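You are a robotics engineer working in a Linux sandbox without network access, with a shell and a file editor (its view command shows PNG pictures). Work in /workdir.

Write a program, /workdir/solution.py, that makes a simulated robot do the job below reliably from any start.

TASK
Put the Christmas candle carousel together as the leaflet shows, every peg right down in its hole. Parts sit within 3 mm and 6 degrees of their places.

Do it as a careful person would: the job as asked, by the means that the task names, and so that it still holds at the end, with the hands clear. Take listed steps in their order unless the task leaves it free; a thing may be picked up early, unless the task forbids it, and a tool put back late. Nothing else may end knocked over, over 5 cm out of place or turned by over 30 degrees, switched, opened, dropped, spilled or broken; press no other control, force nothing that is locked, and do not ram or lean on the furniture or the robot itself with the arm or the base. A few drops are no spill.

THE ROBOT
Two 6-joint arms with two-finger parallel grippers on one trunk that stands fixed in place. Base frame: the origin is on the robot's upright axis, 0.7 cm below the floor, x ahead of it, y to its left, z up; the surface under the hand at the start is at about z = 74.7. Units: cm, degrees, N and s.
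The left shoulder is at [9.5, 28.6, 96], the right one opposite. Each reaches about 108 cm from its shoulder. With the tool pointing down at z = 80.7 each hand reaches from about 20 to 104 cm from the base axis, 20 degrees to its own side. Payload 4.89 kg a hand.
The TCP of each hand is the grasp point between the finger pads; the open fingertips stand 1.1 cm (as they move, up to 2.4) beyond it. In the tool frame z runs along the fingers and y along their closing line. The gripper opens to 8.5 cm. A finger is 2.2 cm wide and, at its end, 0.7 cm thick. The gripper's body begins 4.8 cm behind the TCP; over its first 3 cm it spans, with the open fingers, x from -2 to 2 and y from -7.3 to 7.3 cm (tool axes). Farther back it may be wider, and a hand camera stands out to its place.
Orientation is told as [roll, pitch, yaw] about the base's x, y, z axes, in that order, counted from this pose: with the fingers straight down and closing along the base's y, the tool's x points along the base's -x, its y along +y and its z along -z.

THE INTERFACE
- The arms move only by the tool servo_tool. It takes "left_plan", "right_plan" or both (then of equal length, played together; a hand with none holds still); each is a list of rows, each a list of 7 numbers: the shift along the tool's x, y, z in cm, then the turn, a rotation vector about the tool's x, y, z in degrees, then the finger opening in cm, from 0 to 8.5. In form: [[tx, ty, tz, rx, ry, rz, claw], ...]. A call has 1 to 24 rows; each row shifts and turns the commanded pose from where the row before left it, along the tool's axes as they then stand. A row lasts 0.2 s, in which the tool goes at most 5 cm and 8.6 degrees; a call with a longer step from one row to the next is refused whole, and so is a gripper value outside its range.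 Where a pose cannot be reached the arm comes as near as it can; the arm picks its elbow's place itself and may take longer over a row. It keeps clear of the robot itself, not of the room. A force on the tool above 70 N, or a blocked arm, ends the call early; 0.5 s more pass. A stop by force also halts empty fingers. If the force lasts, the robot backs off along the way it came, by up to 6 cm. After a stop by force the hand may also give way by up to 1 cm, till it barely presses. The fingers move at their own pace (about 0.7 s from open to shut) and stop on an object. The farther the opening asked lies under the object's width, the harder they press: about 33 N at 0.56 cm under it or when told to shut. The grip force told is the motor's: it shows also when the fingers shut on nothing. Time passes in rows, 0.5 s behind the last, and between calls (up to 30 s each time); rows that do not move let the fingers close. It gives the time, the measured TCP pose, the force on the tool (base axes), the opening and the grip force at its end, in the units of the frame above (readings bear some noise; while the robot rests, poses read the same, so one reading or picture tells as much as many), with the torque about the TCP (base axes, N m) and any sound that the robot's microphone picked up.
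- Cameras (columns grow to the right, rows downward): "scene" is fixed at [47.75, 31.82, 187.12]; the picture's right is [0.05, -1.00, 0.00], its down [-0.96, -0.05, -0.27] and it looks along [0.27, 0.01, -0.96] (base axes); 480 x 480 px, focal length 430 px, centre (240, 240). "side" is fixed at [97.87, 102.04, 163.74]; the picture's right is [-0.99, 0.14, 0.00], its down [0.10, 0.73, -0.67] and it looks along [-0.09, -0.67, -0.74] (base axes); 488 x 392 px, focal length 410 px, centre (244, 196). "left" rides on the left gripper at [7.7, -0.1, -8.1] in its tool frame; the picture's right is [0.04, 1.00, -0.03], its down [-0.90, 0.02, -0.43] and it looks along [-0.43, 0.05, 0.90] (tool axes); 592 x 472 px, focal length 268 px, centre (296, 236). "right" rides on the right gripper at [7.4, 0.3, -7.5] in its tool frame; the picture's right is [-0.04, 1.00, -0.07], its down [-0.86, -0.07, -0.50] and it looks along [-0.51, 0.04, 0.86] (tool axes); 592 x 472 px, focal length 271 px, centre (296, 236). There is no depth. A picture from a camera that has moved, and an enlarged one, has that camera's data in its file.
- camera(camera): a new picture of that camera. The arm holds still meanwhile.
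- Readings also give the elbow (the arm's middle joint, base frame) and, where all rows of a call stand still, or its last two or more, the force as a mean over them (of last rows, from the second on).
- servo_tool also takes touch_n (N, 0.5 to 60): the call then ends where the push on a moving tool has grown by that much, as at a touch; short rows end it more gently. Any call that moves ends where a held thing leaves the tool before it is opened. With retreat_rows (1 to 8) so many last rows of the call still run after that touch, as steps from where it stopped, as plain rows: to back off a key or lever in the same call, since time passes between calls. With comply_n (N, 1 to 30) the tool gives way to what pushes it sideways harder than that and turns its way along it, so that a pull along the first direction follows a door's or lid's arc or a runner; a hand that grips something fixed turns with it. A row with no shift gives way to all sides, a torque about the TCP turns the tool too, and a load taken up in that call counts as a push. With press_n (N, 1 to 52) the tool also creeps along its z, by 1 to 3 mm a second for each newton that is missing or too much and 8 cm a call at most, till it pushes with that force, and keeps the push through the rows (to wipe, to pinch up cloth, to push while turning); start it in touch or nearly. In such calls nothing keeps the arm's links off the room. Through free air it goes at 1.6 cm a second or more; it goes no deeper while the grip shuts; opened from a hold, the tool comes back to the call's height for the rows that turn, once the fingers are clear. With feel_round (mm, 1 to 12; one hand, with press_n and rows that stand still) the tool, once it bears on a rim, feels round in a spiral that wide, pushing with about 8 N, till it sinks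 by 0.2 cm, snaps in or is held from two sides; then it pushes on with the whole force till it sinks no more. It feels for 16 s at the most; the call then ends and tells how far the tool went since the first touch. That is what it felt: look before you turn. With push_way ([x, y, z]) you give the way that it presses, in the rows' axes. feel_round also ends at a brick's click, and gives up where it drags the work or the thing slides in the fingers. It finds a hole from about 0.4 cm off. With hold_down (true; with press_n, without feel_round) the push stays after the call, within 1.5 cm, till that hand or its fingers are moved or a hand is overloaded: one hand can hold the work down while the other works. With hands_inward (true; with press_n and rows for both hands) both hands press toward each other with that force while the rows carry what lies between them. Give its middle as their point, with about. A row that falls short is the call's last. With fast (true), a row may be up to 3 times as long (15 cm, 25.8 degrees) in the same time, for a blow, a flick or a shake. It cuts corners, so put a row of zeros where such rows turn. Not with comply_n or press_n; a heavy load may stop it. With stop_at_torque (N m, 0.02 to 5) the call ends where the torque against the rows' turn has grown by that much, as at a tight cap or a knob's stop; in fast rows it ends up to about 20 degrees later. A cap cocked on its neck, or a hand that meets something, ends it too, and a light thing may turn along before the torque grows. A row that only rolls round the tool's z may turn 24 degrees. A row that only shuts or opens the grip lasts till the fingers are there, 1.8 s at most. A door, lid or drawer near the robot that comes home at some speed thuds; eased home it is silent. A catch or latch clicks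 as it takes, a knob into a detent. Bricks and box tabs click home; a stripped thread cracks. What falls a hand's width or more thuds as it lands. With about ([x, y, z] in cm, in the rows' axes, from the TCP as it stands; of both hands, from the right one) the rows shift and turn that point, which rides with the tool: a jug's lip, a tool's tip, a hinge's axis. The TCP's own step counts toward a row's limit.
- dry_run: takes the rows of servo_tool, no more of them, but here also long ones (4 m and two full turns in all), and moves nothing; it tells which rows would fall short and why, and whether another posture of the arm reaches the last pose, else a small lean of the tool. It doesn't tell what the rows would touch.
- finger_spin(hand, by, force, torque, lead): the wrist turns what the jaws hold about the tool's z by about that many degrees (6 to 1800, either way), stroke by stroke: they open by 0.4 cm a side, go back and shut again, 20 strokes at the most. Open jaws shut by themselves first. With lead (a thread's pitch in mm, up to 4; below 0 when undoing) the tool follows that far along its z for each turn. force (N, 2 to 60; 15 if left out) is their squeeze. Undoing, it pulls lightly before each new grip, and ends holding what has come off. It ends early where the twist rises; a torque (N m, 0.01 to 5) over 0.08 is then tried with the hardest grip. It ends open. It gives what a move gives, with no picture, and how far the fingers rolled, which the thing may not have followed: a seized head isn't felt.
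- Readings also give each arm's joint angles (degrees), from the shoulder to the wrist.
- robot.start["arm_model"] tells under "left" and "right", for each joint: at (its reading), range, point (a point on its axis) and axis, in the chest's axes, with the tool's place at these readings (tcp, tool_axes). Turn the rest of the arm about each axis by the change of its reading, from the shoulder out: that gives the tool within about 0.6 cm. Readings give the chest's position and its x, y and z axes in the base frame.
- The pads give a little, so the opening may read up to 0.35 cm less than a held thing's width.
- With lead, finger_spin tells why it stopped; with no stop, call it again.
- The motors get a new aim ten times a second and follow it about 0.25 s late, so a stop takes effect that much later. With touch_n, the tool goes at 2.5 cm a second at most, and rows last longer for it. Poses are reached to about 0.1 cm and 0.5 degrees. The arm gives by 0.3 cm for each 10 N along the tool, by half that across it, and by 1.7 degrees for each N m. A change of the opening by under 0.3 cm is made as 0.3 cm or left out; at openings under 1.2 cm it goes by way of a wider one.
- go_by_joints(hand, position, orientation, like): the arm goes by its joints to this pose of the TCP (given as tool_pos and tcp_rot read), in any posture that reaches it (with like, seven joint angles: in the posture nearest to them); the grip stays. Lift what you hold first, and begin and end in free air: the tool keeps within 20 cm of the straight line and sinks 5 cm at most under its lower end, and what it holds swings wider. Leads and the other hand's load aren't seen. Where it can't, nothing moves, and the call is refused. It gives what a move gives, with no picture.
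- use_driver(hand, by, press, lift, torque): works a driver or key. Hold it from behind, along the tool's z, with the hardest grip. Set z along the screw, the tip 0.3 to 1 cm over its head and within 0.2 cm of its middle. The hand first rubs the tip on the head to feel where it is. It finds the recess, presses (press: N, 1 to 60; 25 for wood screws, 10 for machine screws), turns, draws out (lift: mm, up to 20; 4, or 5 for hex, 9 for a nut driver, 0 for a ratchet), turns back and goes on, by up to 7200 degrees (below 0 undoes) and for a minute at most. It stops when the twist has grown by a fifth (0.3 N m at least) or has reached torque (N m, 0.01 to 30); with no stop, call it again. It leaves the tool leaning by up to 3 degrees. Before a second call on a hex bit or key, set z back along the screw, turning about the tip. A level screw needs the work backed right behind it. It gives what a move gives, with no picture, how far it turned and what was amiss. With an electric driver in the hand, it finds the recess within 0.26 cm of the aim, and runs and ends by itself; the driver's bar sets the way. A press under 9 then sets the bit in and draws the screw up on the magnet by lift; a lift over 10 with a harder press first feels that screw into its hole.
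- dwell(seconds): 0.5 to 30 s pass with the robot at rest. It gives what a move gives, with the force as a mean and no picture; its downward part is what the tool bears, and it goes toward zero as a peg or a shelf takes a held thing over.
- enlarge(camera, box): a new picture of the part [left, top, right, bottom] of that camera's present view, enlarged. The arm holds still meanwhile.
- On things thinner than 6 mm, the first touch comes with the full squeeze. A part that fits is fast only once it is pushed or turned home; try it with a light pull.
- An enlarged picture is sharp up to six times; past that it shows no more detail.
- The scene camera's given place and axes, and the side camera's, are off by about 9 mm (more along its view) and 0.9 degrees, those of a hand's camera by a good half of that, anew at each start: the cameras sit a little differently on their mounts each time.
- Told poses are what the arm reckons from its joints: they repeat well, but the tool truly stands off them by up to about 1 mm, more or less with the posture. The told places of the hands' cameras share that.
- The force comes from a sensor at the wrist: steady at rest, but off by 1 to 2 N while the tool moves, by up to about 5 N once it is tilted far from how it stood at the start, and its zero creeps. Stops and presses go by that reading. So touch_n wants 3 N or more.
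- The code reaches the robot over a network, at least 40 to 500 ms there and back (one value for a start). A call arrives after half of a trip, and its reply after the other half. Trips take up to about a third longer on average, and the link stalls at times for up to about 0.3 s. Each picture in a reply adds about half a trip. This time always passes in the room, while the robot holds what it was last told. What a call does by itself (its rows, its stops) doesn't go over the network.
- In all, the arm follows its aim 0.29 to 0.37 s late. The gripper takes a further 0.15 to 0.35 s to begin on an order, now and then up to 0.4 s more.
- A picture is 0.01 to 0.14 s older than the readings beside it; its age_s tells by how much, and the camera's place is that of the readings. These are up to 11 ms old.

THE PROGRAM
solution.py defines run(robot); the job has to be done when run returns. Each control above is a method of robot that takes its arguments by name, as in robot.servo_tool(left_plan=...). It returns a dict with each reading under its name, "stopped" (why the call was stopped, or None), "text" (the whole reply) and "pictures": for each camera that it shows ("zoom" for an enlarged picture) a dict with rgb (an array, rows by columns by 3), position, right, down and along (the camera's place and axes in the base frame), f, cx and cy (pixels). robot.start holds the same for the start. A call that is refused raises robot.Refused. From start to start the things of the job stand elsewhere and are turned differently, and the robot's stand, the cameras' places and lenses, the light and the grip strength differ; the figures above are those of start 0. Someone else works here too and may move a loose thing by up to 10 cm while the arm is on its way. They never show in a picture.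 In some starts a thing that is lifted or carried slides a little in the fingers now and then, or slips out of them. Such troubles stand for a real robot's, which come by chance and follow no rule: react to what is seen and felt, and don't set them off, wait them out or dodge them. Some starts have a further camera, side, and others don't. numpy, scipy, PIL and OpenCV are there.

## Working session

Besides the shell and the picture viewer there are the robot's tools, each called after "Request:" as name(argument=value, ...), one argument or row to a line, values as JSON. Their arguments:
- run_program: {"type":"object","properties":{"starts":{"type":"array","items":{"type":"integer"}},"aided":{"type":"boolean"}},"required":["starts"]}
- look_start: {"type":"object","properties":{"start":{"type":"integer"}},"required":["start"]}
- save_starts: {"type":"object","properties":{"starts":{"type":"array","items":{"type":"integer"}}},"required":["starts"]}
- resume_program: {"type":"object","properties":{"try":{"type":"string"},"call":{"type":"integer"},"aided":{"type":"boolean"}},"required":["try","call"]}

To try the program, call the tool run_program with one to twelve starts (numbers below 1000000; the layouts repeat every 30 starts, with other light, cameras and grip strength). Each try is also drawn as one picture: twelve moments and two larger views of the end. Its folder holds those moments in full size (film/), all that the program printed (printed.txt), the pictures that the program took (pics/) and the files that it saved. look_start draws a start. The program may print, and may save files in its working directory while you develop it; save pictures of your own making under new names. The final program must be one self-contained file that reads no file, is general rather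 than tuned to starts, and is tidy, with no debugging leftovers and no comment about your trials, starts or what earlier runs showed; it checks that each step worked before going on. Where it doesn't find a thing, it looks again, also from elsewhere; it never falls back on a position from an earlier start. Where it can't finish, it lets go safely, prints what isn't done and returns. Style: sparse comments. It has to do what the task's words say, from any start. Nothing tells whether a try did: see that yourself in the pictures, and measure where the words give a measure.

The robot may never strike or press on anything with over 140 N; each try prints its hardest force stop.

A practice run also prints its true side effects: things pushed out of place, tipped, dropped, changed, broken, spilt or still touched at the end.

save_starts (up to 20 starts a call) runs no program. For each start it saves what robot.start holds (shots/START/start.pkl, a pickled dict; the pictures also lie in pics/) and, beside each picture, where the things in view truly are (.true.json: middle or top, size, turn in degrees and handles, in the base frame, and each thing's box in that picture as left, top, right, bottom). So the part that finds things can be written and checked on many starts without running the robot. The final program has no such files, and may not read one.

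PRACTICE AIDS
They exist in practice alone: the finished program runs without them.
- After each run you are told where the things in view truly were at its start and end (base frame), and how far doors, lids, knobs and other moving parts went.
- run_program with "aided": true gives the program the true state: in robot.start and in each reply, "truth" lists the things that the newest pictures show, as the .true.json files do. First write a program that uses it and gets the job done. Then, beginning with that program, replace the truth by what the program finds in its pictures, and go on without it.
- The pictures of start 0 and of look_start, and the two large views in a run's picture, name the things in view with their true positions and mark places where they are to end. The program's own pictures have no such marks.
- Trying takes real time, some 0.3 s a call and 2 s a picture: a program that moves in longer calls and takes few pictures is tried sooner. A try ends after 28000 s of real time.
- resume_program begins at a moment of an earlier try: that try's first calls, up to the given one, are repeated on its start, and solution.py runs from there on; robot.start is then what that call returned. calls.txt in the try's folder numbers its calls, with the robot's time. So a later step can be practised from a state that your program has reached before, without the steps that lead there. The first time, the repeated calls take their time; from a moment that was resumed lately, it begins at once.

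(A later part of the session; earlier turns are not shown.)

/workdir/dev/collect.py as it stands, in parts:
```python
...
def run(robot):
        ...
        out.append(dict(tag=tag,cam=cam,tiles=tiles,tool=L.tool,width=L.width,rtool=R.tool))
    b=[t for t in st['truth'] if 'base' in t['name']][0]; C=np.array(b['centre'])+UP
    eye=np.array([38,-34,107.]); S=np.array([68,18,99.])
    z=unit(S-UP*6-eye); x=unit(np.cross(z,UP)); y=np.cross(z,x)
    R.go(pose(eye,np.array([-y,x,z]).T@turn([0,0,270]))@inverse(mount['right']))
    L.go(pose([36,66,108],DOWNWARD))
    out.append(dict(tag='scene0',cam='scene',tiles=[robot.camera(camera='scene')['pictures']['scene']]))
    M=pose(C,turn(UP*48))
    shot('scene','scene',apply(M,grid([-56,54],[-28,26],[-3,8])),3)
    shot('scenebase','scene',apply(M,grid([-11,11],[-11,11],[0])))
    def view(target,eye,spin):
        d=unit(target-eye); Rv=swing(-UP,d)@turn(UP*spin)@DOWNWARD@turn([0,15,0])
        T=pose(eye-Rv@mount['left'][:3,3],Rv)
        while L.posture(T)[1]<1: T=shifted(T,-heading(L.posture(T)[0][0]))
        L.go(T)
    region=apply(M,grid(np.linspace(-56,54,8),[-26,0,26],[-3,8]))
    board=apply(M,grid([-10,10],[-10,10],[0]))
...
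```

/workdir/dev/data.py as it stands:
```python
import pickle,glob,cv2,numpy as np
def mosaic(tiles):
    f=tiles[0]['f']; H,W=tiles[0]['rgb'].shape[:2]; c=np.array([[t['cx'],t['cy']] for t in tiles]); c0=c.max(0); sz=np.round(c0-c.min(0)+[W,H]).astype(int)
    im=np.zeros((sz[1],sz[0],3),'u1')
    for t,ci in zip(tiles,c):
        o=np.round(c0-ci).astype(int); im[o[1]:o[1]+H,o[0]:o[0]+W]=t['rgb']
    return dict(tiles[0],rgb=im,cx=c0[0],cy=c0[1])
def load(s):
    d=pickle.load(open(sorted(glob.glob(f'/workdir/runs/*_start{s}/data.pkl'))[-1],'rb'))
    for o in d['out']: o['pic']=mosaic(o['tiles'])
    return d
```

View /workdir/v/a.png

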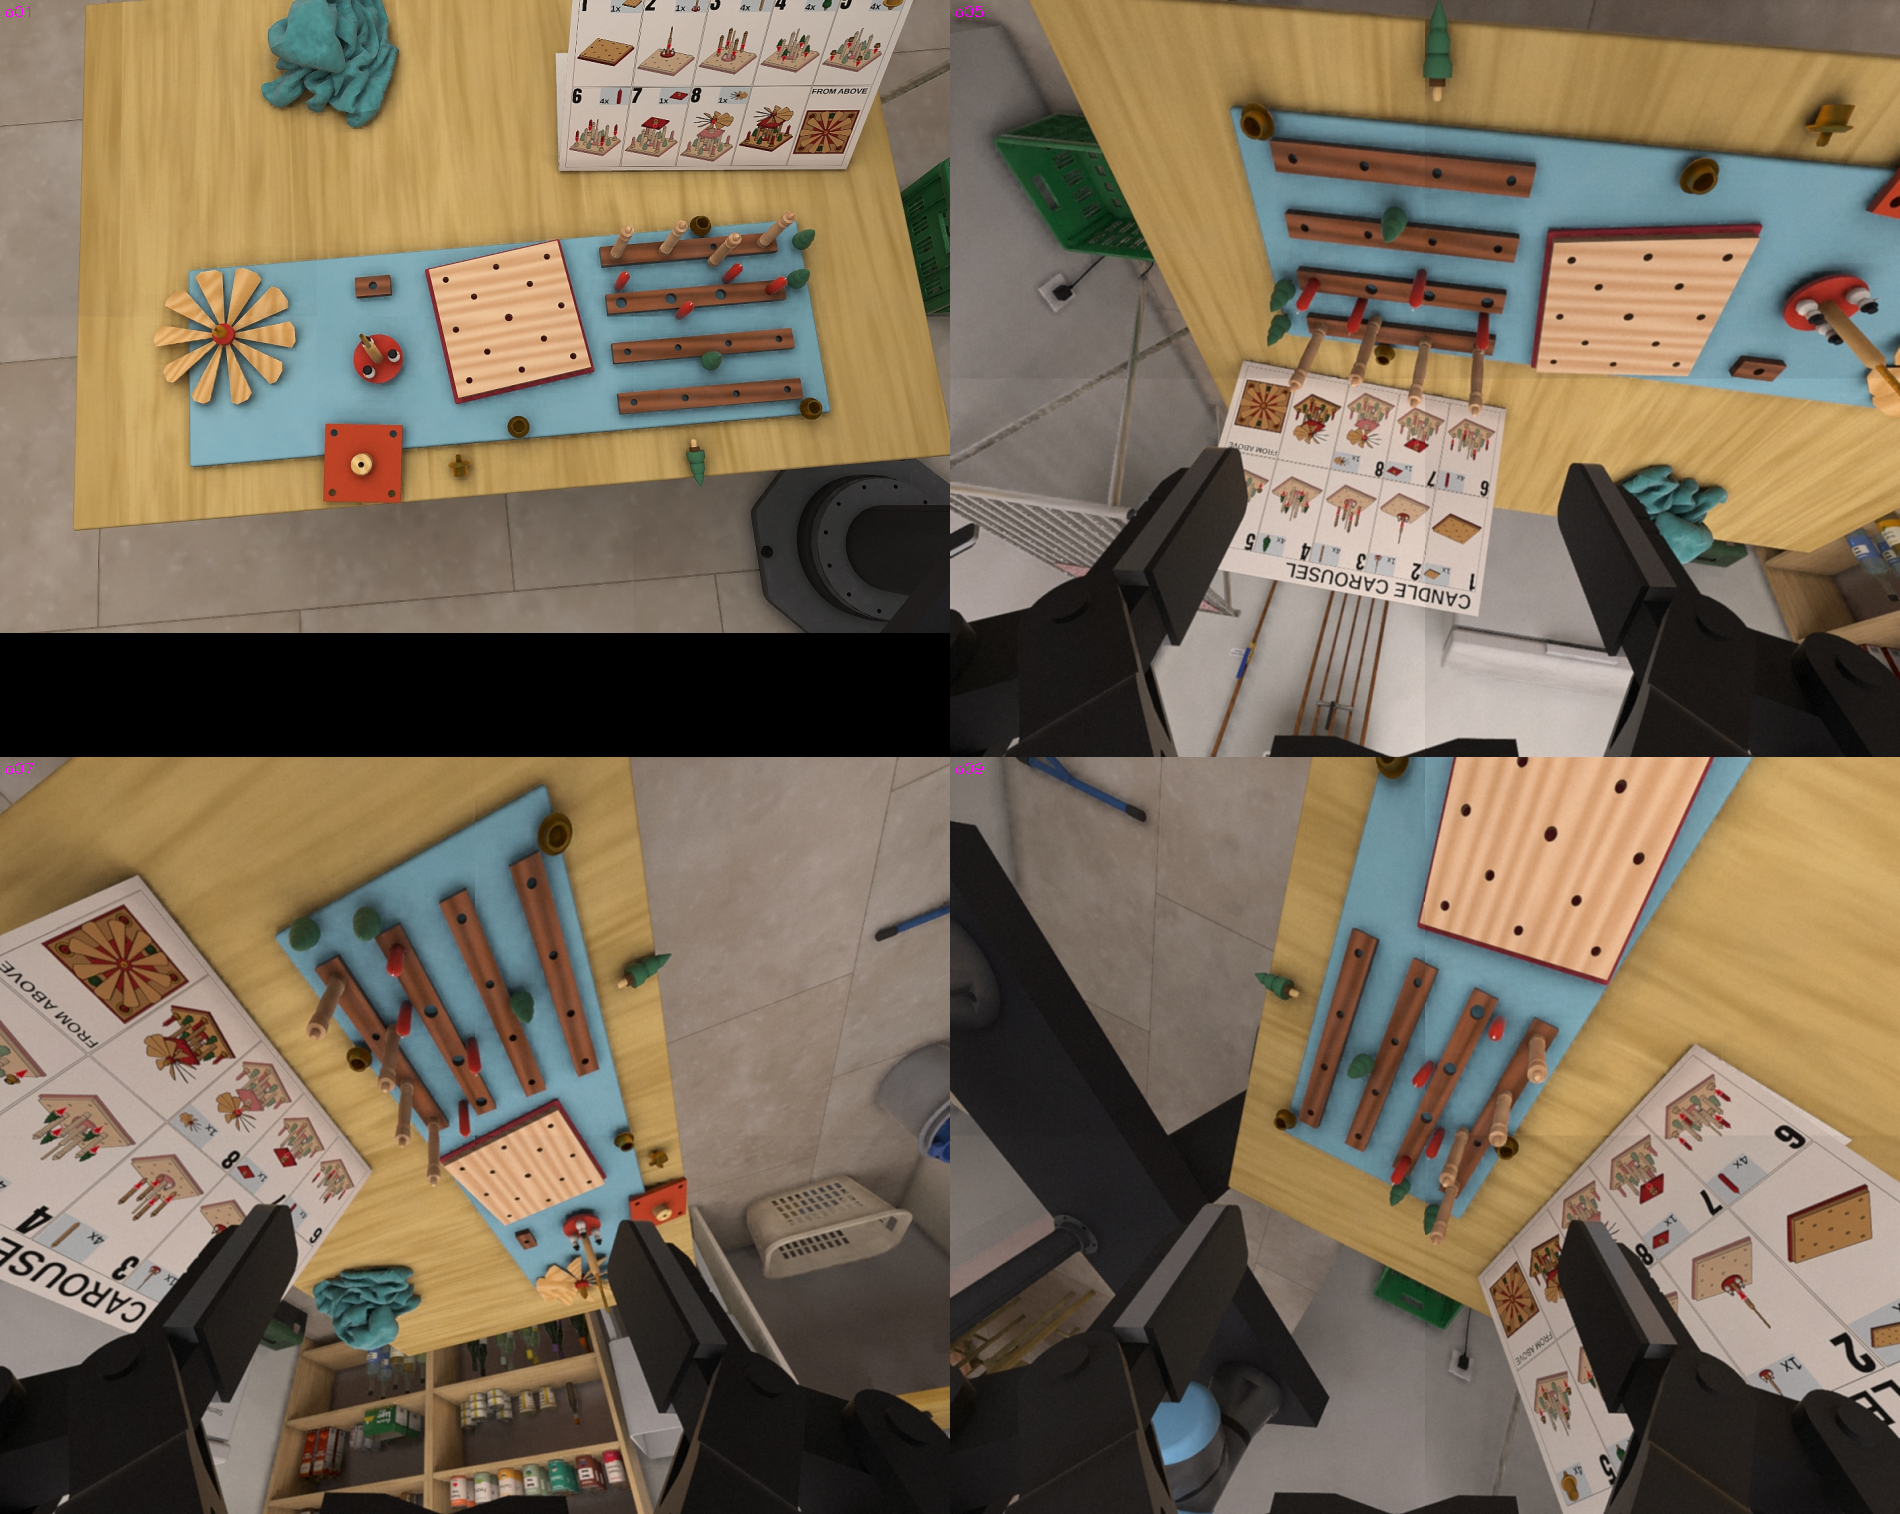

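View /workdir/v/b.png

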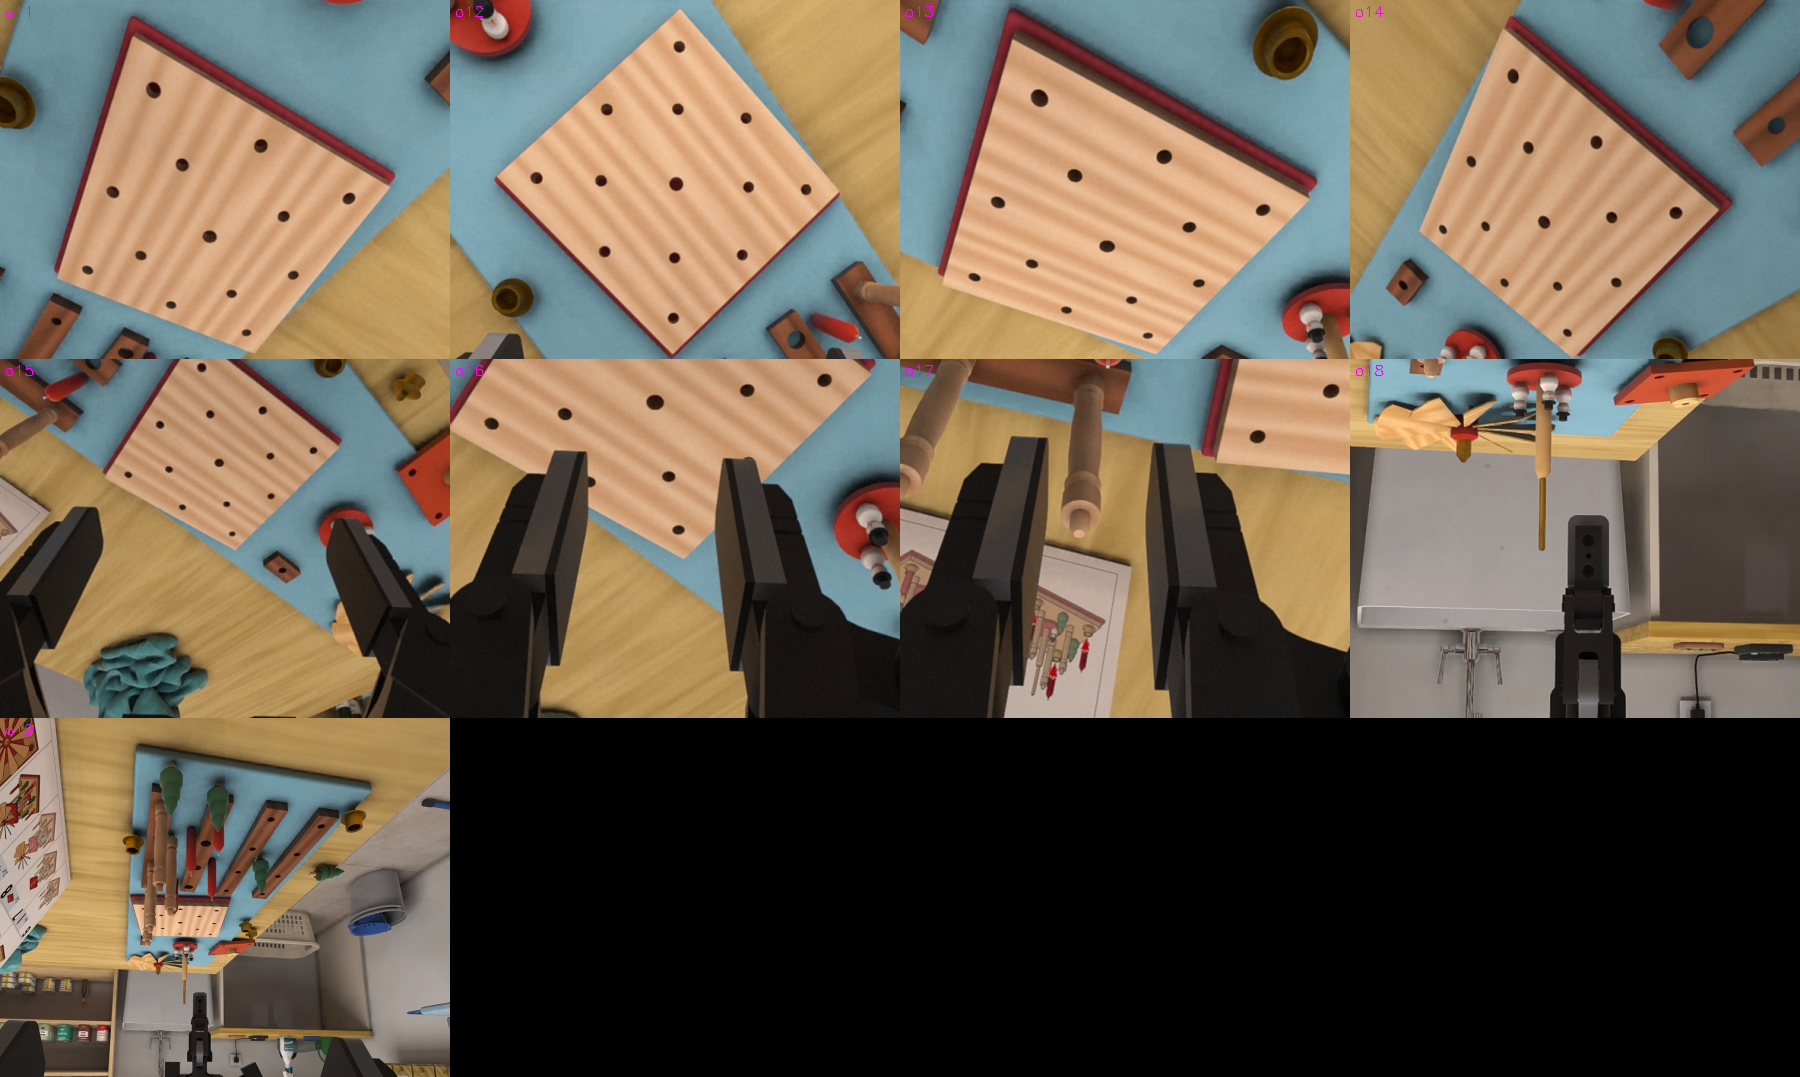

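```bash
cd /workdir; sed -i "s/^        print(self.side,n.*$//; s/grid(\[-56,54\],\[-28,26\],\[-3,8\])),3)/grid([-66,54],[-58,26],[-3,8])),3)/" dev/collect.py; cat src/a_core.py dev/collect.py > solution.py
```

```text
(no output)
```

Request:
run_program(
  starts=[61,62,63,68,69,70,73,74,75,82,84,87],
  aided=true,
)

```text
start 61: the program ran to its end; ended at 49 s after 56 calls; force stops 0; side effects: none; picture: runs/007_start61/film.png
truly, at the start (base frame, cm): carousel fan middle [102.0, 66.4, 78.1], turned 112.0 degrees; carousel roof middle [82.6, 54.2, 76.9], turned -22.0 degrees; snowman turntable middle [97.7, 42.8, 84.2], turned -127.0 degrees; carousel base middle [79.7, 34.2, 76.6], turned -132.0 degrees; carousel pillar middle [73.2, 17.6, 82.0], turned -166.0 degrees; candle holder middle [72.8, 50.5, 77.0], turned -50.0 degrees; carousel candle middle [68.1, 22.2, 78.9], turned 3.0 degrees; wooden fir tree middle [67.2, 42.4, 78.8], turned 127.0 degrees; carousel pillar middle [68.6, 12.5, 82.0], turned -132.0 degrees; candle holder middle [59.1, 17.9, 77.0], turned -164.0 degrees; carousel candle middle [63.5, 17.1, 78.9], turned -144.0 degrees; wooden fir tree middle [65.5, 30.6, 78.8], turned 76.0 degrees; carousel pillar middle [63.9, 7.4, 82.0], turned 93.0 degrees; candle holder middle [45.9, 27.0, 75.6], turned 159.0 degrees; carousel candle middle [58.9, 12.1, 78.9], turned -23.0 degrees; wooden fir tree middle [63.0, 40.3, 78.8], turned -100.0 degrees
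truly, at the end (base frame, cm): carousel fan middle [102.0, 66.4, 78.1], turned 112.0 degrees; carousel roof middle [82.6, 54.2, 76.9], turned -22.0 degrees; snowman turntable middle [97.7, 42.8, 84.2], turned -127.0 degrees; carousel base middle [79.7, 34.2, 76.6], turned -132.0 degrees; carousel pillar middle [73.2, 17.6, 82.0], turned -166.0 degrees; candle holder middle [72.8, 50.5, 77.0], turned -50.0 degrees; carousel candle middle [68.1, 22.2, 78.9], turned 3.0 degrees; wooden fir tree middle [67.2, 42.4, 78.8], turned 127.0 degrees; carousel pillar middle [68.6, 12.5, 82.0], turned -132.0 degrees; candle holder middle [59.1, 17.9, 77.0], turned -164.0 degrees; carousel candle middle [63.5, 17.1, 78.9], turned -144.0 degrees; wooden fir tree middle [65.5, 30.6, 78.8], turned 76.0 degrees; carousel pillar middle [63.9, 7.4, 82.0], turned 93.0 degrees; candle holder middle [45.9, 27.0, 75.6], turned 159.0 degrees; carousel candle middle [58.9, 12.1, 78.9], turned -23.0 degrees; wooden fir tree middle [63.0, 40.3, 78.8], turned -100.0 degrees

start 62: the program ran to its end; ended at 51 s after 53 calls; force stops 0; side effects: none; picture: runs/007_start62/film.png
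truly, at the start (base frame, cm): carousel fan middle [103.5, 67.1, 78.5], turned 167.0 degrees; carousel roof middle [87.1, 54.2, 77.4], turned 43.0 degrees; snowman turntable middle [90.1, 37.5, 84.6], turned -177.0 degrees; carousel base middle [70.8, 45.0, 77.1], turned 134.0 degrees; carousel pillar middle [72.7, 18.9, 82.4], turned -134.0 degrees; candle holder middle [85.9, 25.0, 76.0], turned -162.0 degrees; carousel candle middle [65.3, 25.5, 79.3], turned -68.0 degrees; wooden fir tree middle [47.8, 5.1, 78.1], turned -58.0 degrees; carousel pillar middle [67.9, 14.0, 82.4], turned -90.0 degrees; candle holder middle [52.7, 23.4, 77.5], turned 86.0 degrees; carousel candle middle [63.0, 18.7, 79.3], turned 77.0 degrees; wooden fir tree middle [65.6, -2.4, 76.7], turned 66.0 degrees; carousel pillar middle [61.5, 10.7, 82.2], turned 126.0 degrees; candle holder middle [45.7, 28.4, 76.0], turned 27.0 degrees; carousel candle middle [58.3, 13.8, 79.3], turned -145.0 degrees; wooden fir tree middle [43.3, 12.6, 79.2], turned 75.0 degrees
truly, at the end (base frame, cm): carousel fan middle [103.5, 67.1, 78.5], turned 167.0 degrees; carousel roof middle [87.1, 54.2, 77.4], turned 43.0 degrees; snowman turntable middle [90.1, 37.5, 84.6], turned -177.0 degrees; carousel base middle [70.8, 45.0, 77.1], turned 134.0 degrees; carousel pillar middle [72.7, 18.9, 82.4], turned -134.0 degrees; candle holder middle [85.9, 25.0, 76.0], turned -162.0 degrees; carousel candle middle [65.3, 25.5, 79.3], turned -68.0 degrees; wooden fir tree middle [47.8, 5.1, 78.1], turned -58.0 degrees; carousel pillar middle [67.9, 14.0, 82.4], turned -90.0 degrees; candle holder middle [52.7, 23.4, 77.5], turned 86.0 degrees; carousel candle middle [63.0, 18.7, 79.3], turned 77.0 degrees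; wooden fir tree middle [65.6, -2.4, 76.7], turned 66.0 degrees; carousel pillar middle [61.5, 10.7, 82.2], turned 126.0 degrees; candle holder middle [45.7, 28.4, 76.0], turned 27.0 degrees; carousel candle middle [58.3, 13.8, 79.3], turned -145.0 degrees; wooden fir tree middle [43.3, 12.6, 79.2], turned 75.0 degrees

start 63: the program ran to its end; ended at 63 s after 56 calls; force stops 0; side effects: none; picture: runs/007_start63/film.png
truly, at the start (base frame, cm): carousel fan middle [104.6, 53.8, 77.6], turned 179.0 degrees; carousel roof middle [70.5, 50.1, 76.5], turned -148.0 degrees; snowman turntable middle [94.7, 37.4, 82.3], turned 47.0 degrees; carousel base middle [77.0, 33.6, 76.2], turned -127.0 degrees; carousel pillar middle [70.6, 16.4, 81.3], turned -44.0 degrees; candle holder middle [48.3, 15.2, 76.3], turned -58.0 degrees; carousel candle middle [65.5, 20.6, 78.4], turned 46.0 degrees; wooden fir tree middle [58.1, 32.7, 78.3], turned 170.0 degrees; carousel pillar middle [66.4, 11.3, 81.3], turned -129.0 degrees; candle holder middle [47.5, 27.9, 75.2], turned -21.0 degrees; carousel candle middle [61.3, 15.5, 78.4], turned -129.0 degrees; wooden fir tree middle [64.2, 42.2, 78.3], turned 16.0 degrees; carousel pillar middle [62.2, 6.2, 81.3], turned -129.0 degrees; candle holder middle [43.5, 22.0, 75.4], turned 32.0 degrees; carousel candle middle [55.5, 12.0, 78.4], turned -44.0 degrees; wooden fir tree middle [40.8, 10.9, 78.3], turned 15.0 degrees
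truly, at the end (base frame, cm): carousel fan middle [104.6, 53.8, 77.6], turned 179.0 degrees; carousel roof middle [70.5, 50.1, 76.5], turned -148.0 degrees; snowman turntable middle [94.7, 37.4, 82.3], turned 47.0 degrees; carousel base middle [77.0, 33.6, 76.2], turned -127.0 degrees; carousel pillar middle [70.6, 16.4, 81.3], turned -44.0 degrees; candle holder middle [48.3, 15.2, 76.3], turned -58.0 degrees; carousel candle middle [65.5, 20.6, 78.4], turned 46.0 degrees; wooden fir tree middle [58.1, 32.7, 78.3], turned 170.0 degrees; carousel pillar middle [66.4, 11.3, 81.3], turned -129.0 degrees; candle holder middle [47.5, 27.9, 75.2], turned -21.0 degrees; carousel candle middle [61.3, 15.5, 78.4], turned -129.0 degrees; wooden fir tree middle [64.2, 42.2, 78.3], turned 16.0 degrees; carousel pillar middle [62.2, 6.2, 81.3], turned -129.0 degrees; candle holder middle [43.5, 22.0, 75.4], turned 32.0 degrees; carousel candle middle [55.5, 12.0, 78.4], turned -44.0 degrees; wooden fir tree middle [40.8, 10.9, 78.3], turned 15.0 degrees

start 68: the program ran to its end; ended at 48 s after 56 calls; force stops 0; side effects: none; picture: runs/007_start68/film.png
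truly, at the start (base frame, cm): carousel fan middle [108.7, 59.0, 78.2], turned 118.0 degrees; carousel roof middle [77.7, 51.9, 77.1], turned -166.0 degrees; snowman turntable middle [92.9, 46.9, 83.9], turned -134.0 degrees; carousel base middle [81.1, 32.8, 76.8], turned -130.0 degrees; carousel pillar middle [75.7, 16.9, 81.8], turned -138.0 degrees; candle holder middle [56.5, 32.1, 76.0], turned -40.0 degrees; carousel candle middle [72.2, 19.6, 78.9], turned -48.0 degrees; wooden fir tree middle [68.5, 1.6, 77.7], turned -177.0 degrees; carousel pillar middle [70.2, 13.5, 81.6], turned 119.0 degrees; candle holder middle [54.6, -0.9, 75.8], turned -177.0 degrees; carousel candle middle [64.7, 16.8, 78.9], turned -122.0 degrees; wooden fir tree middle [48.6, 22.0, 77.7], turned 64.0 degrees; carousel pillar middle [67.5, 6.9, 81.8], turned 176.0 degrees; candle holder middle [67.0, 44.7, 75.8], turned -89.0 degrees; carousel candle middle [62.5, 11.0, 78.9], turned -33.0 degrees; wooden fir tree middle [42.9, 6.0, 75.8], turned -72.0 degrees
truly, at the end (base frame, cm): carousel fan middle [108.7, 59.0, 78.2], turned 118.0 degrees; carousel roof middle [77.7, 51.9, 77.1], turned -166.0 degrees; snowman turntable middle [92.9, 46.9, 83.9], turned -134.0 degrees; carousel base middle [81.1, 32.8, 76.8], turned -130.0 degrees; carousel pillar middle [75.7, 16.9, 81.8], turned -138.0 degrees; candle holder middle [56.5, 32.1, 76.0], turned -40.0 degrees; carousel candle middle [72.2, 19.6, 78.9], turned -48.0 degrees; wooden fir tree middle [68.5, 1.6, 77.7], turned -177.0 degrees; carousel pillar middle [70.2, 13.5, 81.6], turned 119.0 degrees; candle holder middle [54.6, -0.9, 75.8], turned -177.0 degrees; carousel candle middle [64.7, 16.8, 78.9], turned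 -122.0 degrees; wooden fir tree middle [48.6, 22.0, 77.7], turned 64.0 degrees; carousel pillar middle [67.5, 6.9, 81.8], turned 176.0 degrees; candle holder middle [67.0, 44.7, 75.8], turned -89.0 degrees; carousel candle middle [62.5, 11.0, 78.9], turned -33.0 degrees; wooden fir tree middle [42.9, 6.0, 75.8], turned -72.0 degrees

start 69: the program ran to its end; ended at 43 s after 56 calls; force stops 0; side effects: none; picture: runs/007_start69/film.png
truly, at the start (base frame, cm): carousel fan middle [111.1, 52.8, 78.2], turned 79.0 degrees; carousel roof middle [87.5, 59.7, 77.0], turned -44.0 degrees; snowman turntable middle [95.6, 36.6, 84.1], turned -90.0 degrees; carousel base middle [88.7, 24.6, 76.8], turned -34.0 degrees; carousel pillar middle [74.0, 12.8, 81.9], turned -135.0 degrees; candle holder middle [58.0, 11.4, 76.9], turned -21.0 degrees; carousel candle middle [70.8, 15.0, 79.0], turned 149.0 degrees; wooden fir tree middle [70.4, 38.4, 78.9], turned -14.0 degrees; carousel pillar middle [66.9, 9.0, 81.7], turned 17.0 degrees; candle holder middle [75.0, 32.4, 77.2], turned -136.0 degrees; carousel candle middle [64.8, 12.7, 79.0], turned -133.0 degrees; wooden fir tree middle [44.0, -1.5, 77.7], turned 32.0 degrees; carousel pillar middle [64.9, 3.5, 81.9], turned -135.0 degrees; candle holder middle [53.6, -9.1, 76.1], turned 77.0 degrees; carousel candle middle [60.2, 8.1, 79.0], turned 120.0 degrees; wooden fir tree middle [64.1, 31.7, 78.9], turned -155.0 degrees
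truly, at the end (base frame, cm): carousel fan middle [111.1, 52.8, 78.2], turned 79.0 degrees; carousel roof middle [87.5, 59.7, 77.0], turned -44.0 degrees; snowman turntable middle [95.6, 36.6, 84.1], turned -90.0 degrees; carousel base middle [88.7, 24.6, 76.8], turned -34.0 degrees; carousel pillar middle [74.0, 12.8, 81.9], turned -135.0 degrees; candle holder middle [58.0, 11.4, 76.9], turned -21.0 degrees; carousel candle middle [70.8, 15.0, 79.0], turned 149.0 degrees; wooden fir tree middle [70.4, 38.4, 78.9], turned -14.0 degrees; carousel pillar middle [66.9, 9.0, 81.7], turned 17.0 degrees; candle holder middle [75.0, 32.4, 77.2], turned -136.0 degrees; carousel candle middle [64.8, 12.7, 79.0], turned -133.0 degrees; wooden fir tree middle [44.0, -1.5, 77.7], turned 32.0 degrees; carousel pillar middle [64.9, 3.5, 81.9], turned -135.0 degrees; candle holder middle [53.6, -9.1, 76.1], turned 77.0 degrees; carousel candle middle [60.2, 8.1, 79.0], turned 120.0 degrees; wooden fir tree middle [64.1, 31.7, 78.9], turned -155.0 degrees

start 70: the program ran to its end; ended at 44 s after 56 calls; force stops 0; side effects: none; picture: runs/007_start70/film.png
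truly, at the start (base frame, cm): carousel fan middle [108.4, 57.6, 78.3], turned -5.0 degrees; carousel roof middle [84.3, 45.3, 77.2], turned 141.0 degrees; snowman turntable middle [99.3, 31.9, 84.1], turned -71.0 degrees; carousel base middle [90.8, 17.2, 76.6], turned 40.0 degrees; carousel pillar middle [76.1, 10.4, 82.0], turned 127.0 degrees; candle holder middle [54.2, 10.8, 77.3], turned 71.0 degrees; carousel candle middle [71.3, 14.8, 79.1], turned 57.0 degrees; wooden fir tree middle [75.1, 46.8, 77.8], turned 63.0 degrees; carousel pillar middle [71.8, 5.5, 82.0], turned 43.0 degrees; candle holder middle [68.1, 33.9, 77.3], turned 9.0 degrees; carousel candle middle [66.9, 9.9, 79.1], turned 174.0 degrees; wooden fir tree middle [44.5, 7.7, 79.0], turned 177.0 degrees; carousel pillar middle [67.4, 0.6, 82.0], turned -134.0 degrees; candle holder middle [62.4, 32.6, 76.2], turned 74.0 degrees; carousel candle middle [62.5, 5.0, 79.1], turned 170.0 degrees; wooden fir tree middle [50.8, -4.0, 77.8], turned -67.0 degrees
truly, at the end (base frame, cm): carousel fan middle [108.4, 57.6, 78.3], turned -5.0 degrees; carousel roof middle [84.3, 45.3, 77.2], turned 141.0 degrees; snowman turntable middle [99.3, 31.9, 84.1], turned -71.0 degrees; carousel base middle [90.8, 17.2, 76.6], turned 40.0 degrees; carousel pillar middle [76.1, 10.4, 82.0], turned 127.0 degrees; candle holder middle [54.2, 10.8, 77.3], turned 71.0 degrees; carousel candle middle [71.3, 14.8, 79.1], turned 57.0 degrees; wooden fir tree middle [75.1, 46.8, 77.8], turned 63.0 degrees; carousel pillar middle [71.8, 5.5, 82.0], turned 43.0 degrees; candle holder middle [68.1, 33.9, 77.3], turned 9.0 degrees; carousel candle middle [66.9, 9.9, 79.1], turned 174.0 degrees; wooden fir tree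 middle [44.5, 7.7, 79.0], turned 177.0 degrees; carousel pillar middle [67.4, 0.6, 82.0], turned -134.0 degrees; candle holder middle [62.4, 32.6, 76.2], turned 74.0 degrees; carousel candle middle [62.5, 5.0, 79.1], turned 170.0 degrees; wooden fir tree middle [50.8, -4.0, 77.8], turned -67.0 degrees

start 73: the program ran to its end; ended at 42 s after 56 calls; force stops 0; side effects: none; picture: runs/007_start73/film.png
truly, at the start (base frame, cm): carousel fan middle [109.1, 59.9, 78.3], turned -163.0 degrees; carousel roof middle [88.1, 56.2, 77.2], turned -14.0 degrees; snowman turntable middle [94.7, 41.8, 84.5], turned 103.0 degrees; carousel base middle [79.4, 32.7, 76.9], turned -133.0 degrees; carousel pillar middle [74.2, 14.3, 82.0], turned -116.0 degrees; candle holder middle [40.8, 21.2, 76.1], turned -114.0 degrees; carousel candle middle [67.6, 20.9, 79.1], turned -113.0 degrees; wooden fir tree middle [65.9, 23.8, 79.0], turned -146.0 degrees; carousel pillar middle [65.7, 12.4, 82.0], turned 167.0 degrees; candle holder middle [71.6, 44.3, 77.3], turned 167.0 degrees; carousel candle middle [62.8, 15.9, 79.1], turned 52.0 degrees; wooden fir tree middle [50.7, 30.8, 76.0], turned 43.0 degrees; carousel pillar middle [63.1, 6.2, 82.2], turned -70.0 degrees; candle holder middle [50.1, 16.8, 77.3], turned -83.0 degrees; carousel candle middle [55.7, 11.4, 79.1], turned 159.0 degrees; wooden fir tree middle [64.8, 39.0, 79.0], turned 168.0 degrees
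truly, at the end (base frame, cm): carousel fan middle [109.1, 59.9, 78.3], turned -163.0 degrees; carousel roof middle [88.1, 56.2, 77.2], turned -14.0 degrees; snowman turntable middle [94.7, 41.8, 84.5], turned 103.0 degrees; carousel base middle [79.4, 32.7, 76.9], turned -133.0 degrees; carousel pillar middle [74.2, 14.3, 82.0], turned -116.0 degrees; candle holder middle [40.8, 21.2, 76.1], turned -114.0 degrees; carousel candle middle [67.6, 20.9, 79.1], turned -113.0 degrees; wooden fir tree middle [65.9, 23.8, 79.0], turned -146.0 degrees; carousel pillar middle [65.7, 12.4, 82.0], turned 167.0 degrees; candle holder middle [71.6, 44.3, 77.3], turned 167.0 degrees; carousel candle middle [62.8, 15.9, 79.1], turned 52.0 degrees; wooden fir tree middle [50.7, 30.8, 76.0], turned 43.0 degrees; carousel pillar middle [63.1, 6.2, 82.2], turned -70.0 degrees; candle holder middle [50.1, 16.8, 77.3], turned -83.0 degrees; carousel candle middle [55.7, 11.4, 79.1], turned 159.0 degrees; wooden fir tree middle [64.8, 39.0, 79.0], turned 168.0 degrees

start 74: the program ran to its end; ended at 47 s after 56 calls; force stops 0; side effects: none; picture: runs/007_start74/film.png
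truly, at the start (base frame, cm): carousel fan middle [99.0, 64.6, 78.2], turned -115.0 degrees; carousel roof middle [78.2, 57.6, 77.1], turned 3.0 degrees; snowman turntable middle [97.3, 37.6, 82.5], turned -161.0 degrees; carousel base middle [74.6, 35.0, 76.8], turned -120.0 degrees; carousel pillar middle [70.3, 16.2, 82.0], turned -133.0 degrees; candle holder middle [67.6, 47.4, 77.2], turned 28.0 degrees; carousel candle middle [62.6, 21.5, 79.0], turned 157.0 degrees; wooden fir tree middle [43.0, 3.2, 77.8], turned -156.0 degrees; carousel pillar middle [67.7, 9.1, 81.8], turned -173.0 degrees; candle holder middle [37.7, 10.1, 77.2], turned 3.0 degrees; carousel candle middle [60.9, 15.3, 79.0], turned 98.0 degrees; wooden fir tree middle [50.4, 2.0, 78.9], turned 70.0 degrees; carousel pillar middle [61.7, 5.8, 82.0], turned -130.0 degrees; candle holder middle [51.4, 29.9, 77.2], turned -110.0 degrees; carousel candle middle [54.9, 12.6, 79.0], turned -94.0 degrees; wooden fir tree middle [38.2, 17.4, 77.8], turned 104.0 degrees
truly, at the end (base frame, cm): carousel fan middle [99.0, 64.6, 78.2], turned -115.0 degrees; carousel roof middle [78.2, 57.6, 77.1], turned 3.0 degrees; snowman turntable middle [97.3, 37.6, 82.5], turned -161.0 degrees; carousel base middle [74.6, 35.0, 76.8], turned -120.0 degrees; carousel pillar middle [70.3, 16.2, 82.0], turned -133.0 degrees; candle holder middle [67.6, 47.4, 77.2], turned 28.0 degrees; carousel candle middle [62.6, 21.5, 79.0], turned 157.0 degrees; wooden fir tree middle [43.0, 3.2, 77.8], turned -156.0 degrees; carousel pillar middle [67.7, 9.1, 81.8], turned -173.0 degrees; candle holder middle [37.7, 10.1, 77.2], turned 3.0 degrees; carousel candle middle [60.9, 15.3, 79.0], turned 98.0 degrees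; wooden fir tree middle [50.4, 2.0, 78.9], turned 70.0 degrees; carousel pillar middle [61.7, 5.8, 82.0], turned -130.0 degrees; candle holder middle [51.4, 29.9, 77.2], turned -110.0 degrees; carousel candle middle [54.9, 12.6, 79.0], turned -94.0 degrees; wooden fir tree middle [38.2, 17.4, 77.8], turned 104.0 degrees

start 75: the program ran to its end; ended at 51 s after 56 calls; force stops 0; side effects: none; picture: runs/007_start75/film.png
truly, at the start (base frame, cm): carousel fan middle [106.1, 55.6, 77.9], turned 96.0 degrees; carousel roof middle [84.7, 55.9, 76.7], turned -148.0 degrees; snowman turntable middle [93.9, 40.4, 83.8], turned -163.0 degrees; carousel base middle [80.5, 31.4, 76.4], turned -142.0 degrees; carousel pillar middle [72.9, 15.1, 81.5], turned 47.0 degrees; candle holder middle [75.2, 50.2, 75.4], turned -167.0 degrees; carousel candle middle [69.9, 18.2, 78.7], turned -138.0 degrees; wooden fir tree middle [44.4, 25.5, 75.4], turned 35.0 degrees; carousel pillar middle [69.9, 8.6, 81.7], turned -79.0 degrees; candle holder middle [39.9, 9.7, 75.4], turned 145.0 degrees; carousel candle middle [65.1, 13.4, 78.7], turned -8.0 degrees; wooden fir tree middle [64.9, -9.2, 75.8], turned -144.0 degrees; carousel pillar middle [62.5, 5.3, 81.5], turned -18.0 degrees; candle holder middle [53.9, -5.2, 75.7], turned -126.0 degrees; carousel candle middle [60.3, 8.7, 78.7], turned 57.0 degrees; wooden fir tree middle [61.8, 31.6, 78.6], turned -73.0 degrees
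truly, at the end (base frame, cm): carousel fan middle [106.1, 55.6, 77.9], turned 96.0 degrees; carousel roof middle [84.7, 55.9, 76.7], turned -148.0 degrees; snowman turntable middle [93.9, 40.4, 83.8], turned -163.0 degrees; carousel base middle [80.5, 31.4, 76.4], turned -142.0 degrees; carousel pillar middle [72.9, 15.1, 81.5], turned 47.0 degrees; candle holder middle [75.2, 50.2, 75.4], turned -167.0 degrees; carousel candle middle [69.9, 18.2, 78.7], turned -138.0 degrees; wooden fir tree middle [44.4, 25.5, 75.4], turned 35.0 degrees; carousel pillar middle [69.9, 8.6, 81.7], turned -79.0 degrees; candle holder middle [39.9, 9.7, 75.4], turned 145.0 degrees; carousel candle middle [65.1, 13.4, 78.7], turned -8.0 degrees; wooden fir tree middle [64.9, -9.2, 75.8], turned -144.0 degrees; carousel pillar middle [62.5, 5.3, 81.5], turned -18.0 degrees; candle holder middle [53.9, -5.2, 75.7], turned -126.0 degrees; carousel candle middle [60.3, 8.7, 78.7], turned 57.0 degrees; wooden fir tree middle [61.8, 31.6, 78.6], turned -73.0 degrees

start 82: the program ran to its end; ended at 37 s after 56 calls; force stops 0; side effects: none; picture: runs/007_start82/film.png
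truly, at the start (base frame, cm): carousel fan middle [109.8, 58.6, 78.1], turned -127.0 degrees; carousel roof middle [82.5, 55.8, 76.9], turned 59.0 degrees; snowman turntable middle [103.3, 34.0, 82.5], turned 6.0 degrees; carousel base middle [80.1, 30.5, 76.6], turned -135.0 degrees; carousel pillar middle [75.6, 14.7, 82.0], turned -139.0 degrees; candle holder middle [54.6, 18.7, 76.7], turned -60.0 degrees; carousel candle middle [72.2, 17.8, 78.9], turned -179.0 degrees; wooden fir tree middle [61.4, 13.1, 77.4], turned -139.0 degrees; carousel pillar middle [70.8, 9.6, 82.0], turned 134.0 degrees; candle holder middle [44.1, 9.2, 77.0], turned -113.0 degrees; carousel candle middle [65.7, 14.3, 78.9], turned 164.0 degrees; wooden fir tree middle [45.0, 16.6, 78.8], turned 16.0 degrees; carousel pillar middle [67.1, 1.7, 81.8], turned 154.0 degrees; candle holder middle [58.1, -3.3, 77.0], turned 167.0 degrees; carousel candle middle [60.2, 11.8, 78.9], turned 35.0 degrees; wooden fir tree middle [63.4, 36.5, 78.8], turned -71.0 degrees
truly, at the end (base frame, cm): carousel fan middle [109.8, 58.6, 78.1], turned -127.0 degrees; carousel roof middle [82.5, 55.8, 76.9], turned 59.0 degrees; snowman turntable middle [103.3, 34.0, 82.5], turned 6.0 degrees; carousel base middle [80.1, 30.5, 76.6], turned -135.0 degrees; carousel pillar middle [75.6, 14.7, 82.0], turned -139.0 degrees; candle holder middle [54.6, 18.7, 76.7], turned -60.0 degrees; carousel candle middle [72.2, 17.8, 78.9], turned -179.0 degrees; wooden fir tree middle [61.4, 13.1, 77.4], turned -139.0 degrees; carousel pillar middle [70.8, 9.6, 82.0], turned 134.0 degrees; candle holder middle [44.1, 9.2, 77.0], turned -113.0 degrees; carousel candle middle [65.7, 14.3, 78.9], turned 164.0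 degrees; wooden fir tree middle [45.0, 16.6, 78.8], turned 16.0 degrees; carousel pillar middle [67.1, 1.7, 81.8], turned 154.0 degrees; candle holder middle [58.1, -3.3, 77.0], turned 167.0 degrees; carousel candle middle [60.2, 11.8, 78.9], turned 35.0 degrees; wooden fir tree middle [63.4, 36.5, 78.8], turned -71.0 degrees

start 84: the program ran to its end; ended at 44 s after 56 calls; force stops 0; side effects: none; picture: runs/007_start84/film.png
truly, at the start (base frame, cm): carousel fan middle [110.8, 54.2, 77.6], turned -45.0 degrees; carousel roof middle [91.4, 42.5, 76.4], turned -140.0 degrees; snowman turntable middle [101.6, 35.5, 83.5], turned -58.0 degrees; carousel base middle [92.6, 18.4, 76.1], turned 58.0 degrees; carousel pillar middle [75.6, 8.4, 81.3], turned 37.0 degrees; candle holder middle [57.1, 25.9, 75.4], turned 171.0 degrees; carousel candle middle [71.1, 13.3, 78.3], turned 149.0 degrees; wooden fir tree middle [65.6, 28.6, 78.2], turned 151.0 degrees; carousel pillar middle [70.7, 3.9, 81.3], turned 157.0 degrees; candle holder middle [75.8, 36.7, 76.5], turned 157.0 degrees; carousel candle middle [66.1, 8.8, 78.3], turned -131.0 degrees; wooden fir tree middle [69.2, 29.0, 78.2], turned -113.0 degrees; carousel pillar middle [65.7, -0.7, 81.3], turned 130.0 degrees; candle holder middle [71.0, 17.2, 76.5], turned -169.0 degrees; carousel candle middle [61.2, 4.3, 78.3], turned -95.0 degrees; wooden fir tree middle [49.3, 8.2, 78.2], turned 169.0 degrees
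truly, at the end (base frame, cm): carousel fan middle [110.8, 54.2, 77.6], turned -45.0 degrees; carousel roof middle [91.4, 42.5, 76.4], turned -140.0 degrees; snowman turntable middle [101.6, 35.5, 83.5], turned -58.0 degrees; carousel base middle [92.6, 18.4, 76.1], turned 58.0 degrees; carousel pillar middle [75.6, 8.4, 81.3], turned 37.0 degrees; candle holder middle [57.1, 25.9, 75.4], turned 171.0 degrees; carousel candle middle [71.1, 13.3, 78.3], turned 149.0 degrees; wooden fir tree middle [65.6, 28.6, 78.2], turned 151.0 degrees; carousel pillar middle [70.7, 3.9, 81.3], turned 157.0 degrees; candle holder middle [75.8, 36.7, 76.5], turned 157.0 degrees; carousel candle middle [66.1, 8.8, 78.3], turned -131.0 degrees; wooden fir tree middle [69.2, 29.0, 78.2], turned -113.0 degrees; carousel pillar middle [65.7, -0.7, 81.3], turned 130.0 degrees; candle holder middle [71.0, 17.2, 76.5], turned -169.0 degrees; carousel candle middle [61.2, 4.3, 78.3], turned -95.0 degrees; wooden fir tree middle [49.3, 8.2, 78.2], turned 169.0 degrees

start 87: the program ran to its end; ended at 59 s after 56 calls; force stops 0; side effects: none; picture: runs/007_start87/film.png
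truly, at the start (base frame, cm): carousel fan middle [106.5, 63.8, 76.7], turned 58.0 degrees; carousel roof middle [75.9, 60.8, 75.6], turned 63.0 degrees; snowman turntable middle [88.4, 48.6, 82.9], turned -7.0 degrees; carousel base middle [77.7, 37.0, 75.3], turned -130.0 degrees; carousel pillar middle [71.9, 19.8, 80.7], turned -145.0 degrees; candle holder middle [67.6, 45.2, 75.6], turned 91.0 degrees; carousel candle middle [66.6, 24.2, 77.5], turned -123.0 degrees; wooden fir tree middle [53.2, 37.0, 76.2], turned 73.0 degrees; carousel pillar middle [67.5, 14.4, 80.7], turned 166.0 degrees; candle holder middle [63.4, 42.8, 75.6], turned 26.0 degrees; carousel candle middle [64.0, 17.5, 77.5], turned -75.0 degrees; wooden fir tree middle [53.8, 12.4, 76.1], turned -144.0 degrees; carousel pillar middle [63.1, 9.0, 80.7], turned 50.0 degrees; candle holder middle [34.7, 10.6, 74.2], turned -94.0 degrees; carousel candle middle [57.7, 13.5, 77.5], turned 127.0 degrees; wooden fir tree middle [77.3, 10.1, 74.2], turned -168.0 degrees
truly, at the end (base frame, cm): carousel fan middle [106.5, 63.8, 76.7], turned 58.0 degrees; carousel roof middle [75.9, 60.8, 75.6], turned 63.0 degrees; snowman turntable middle [88.4, 48.6, 82.9], turned -7.0 degrees; carousel base middle [77.7, 37.0, 75.3], turned -130.0 degrees; carousel pillar middle [71.9, 19.8, 80.7], turned -145.0 degrees; candle holder middle [67.6, 45.2, 75.6], turned 91.0 degrees; carousel candle middle [66.6, 24.2, 77.5], turned -123.0 degrees; wooden fir tree middle [53.2, 37.0, 76.2], turned 73.0 degrees; carousel pillar middle [67.5, 14.4, 80.7], turned 166.0 degrees; candle holder middle [63.4, 42.8, 75.6], turned 26.0 degrees; carousel candle middle [64.0, 17.5, 77.5], turned -75.0 degrees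; wooden fir tree middle [53.8, 12.4, 76.1], turned -144.0 degrees; carousel pillar middle [63.1, 9.0, 80.7], turned 50.0 degrees; candle holder middle [34.7, 10.6, 74.2], turned -94.0 degrees; carousel candle middle [57.7, 13.5, 77.5], turned 127.0 degrees; wooden fir tree middle [77.3, 10.1, 74.2], turned -168.0 degrees
```

```bash
cd /workdir; ls -l --time-style=full-iso runs/007*/data.pkl | cut -c30-
```

```text
5462 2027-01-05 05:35:20.264093009 +0000 runs/007_start61/data.pkl
0782 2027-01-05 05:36:15.484095649 +0000 runs/007_start62/data.pkl
5452 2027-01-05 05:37:18.072098641 +0000 runs/007_start63/data.pkl
5460 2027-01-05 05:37:11.104098308 +0000 runs/007_start68/data.pkl
5451 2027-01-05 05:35:19.060092951 +0000 runs/007_start69/data.pkl
5461 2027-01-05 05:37:10.132098261 +0000 runs/007_start70/data.pkl
5453 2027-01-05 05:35:11.936092611 +0000 runs/007_start73/data.pkl
5455 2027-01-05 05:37:08.428098180 +0000 runs/007_start74/data.pkl
5454 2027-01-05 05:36:18.224095780 +0000 runs/007_start75/data.pkl
5459 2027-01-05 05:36:08.148095298 +0000 runs/007_start82/data.pkl
5462 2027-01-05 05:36:13.596095559 +0000 runs/007_start84/data.pkl
5461 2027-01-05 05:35:25.420093255 +0000 runs/007_start87/data.pkl
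```

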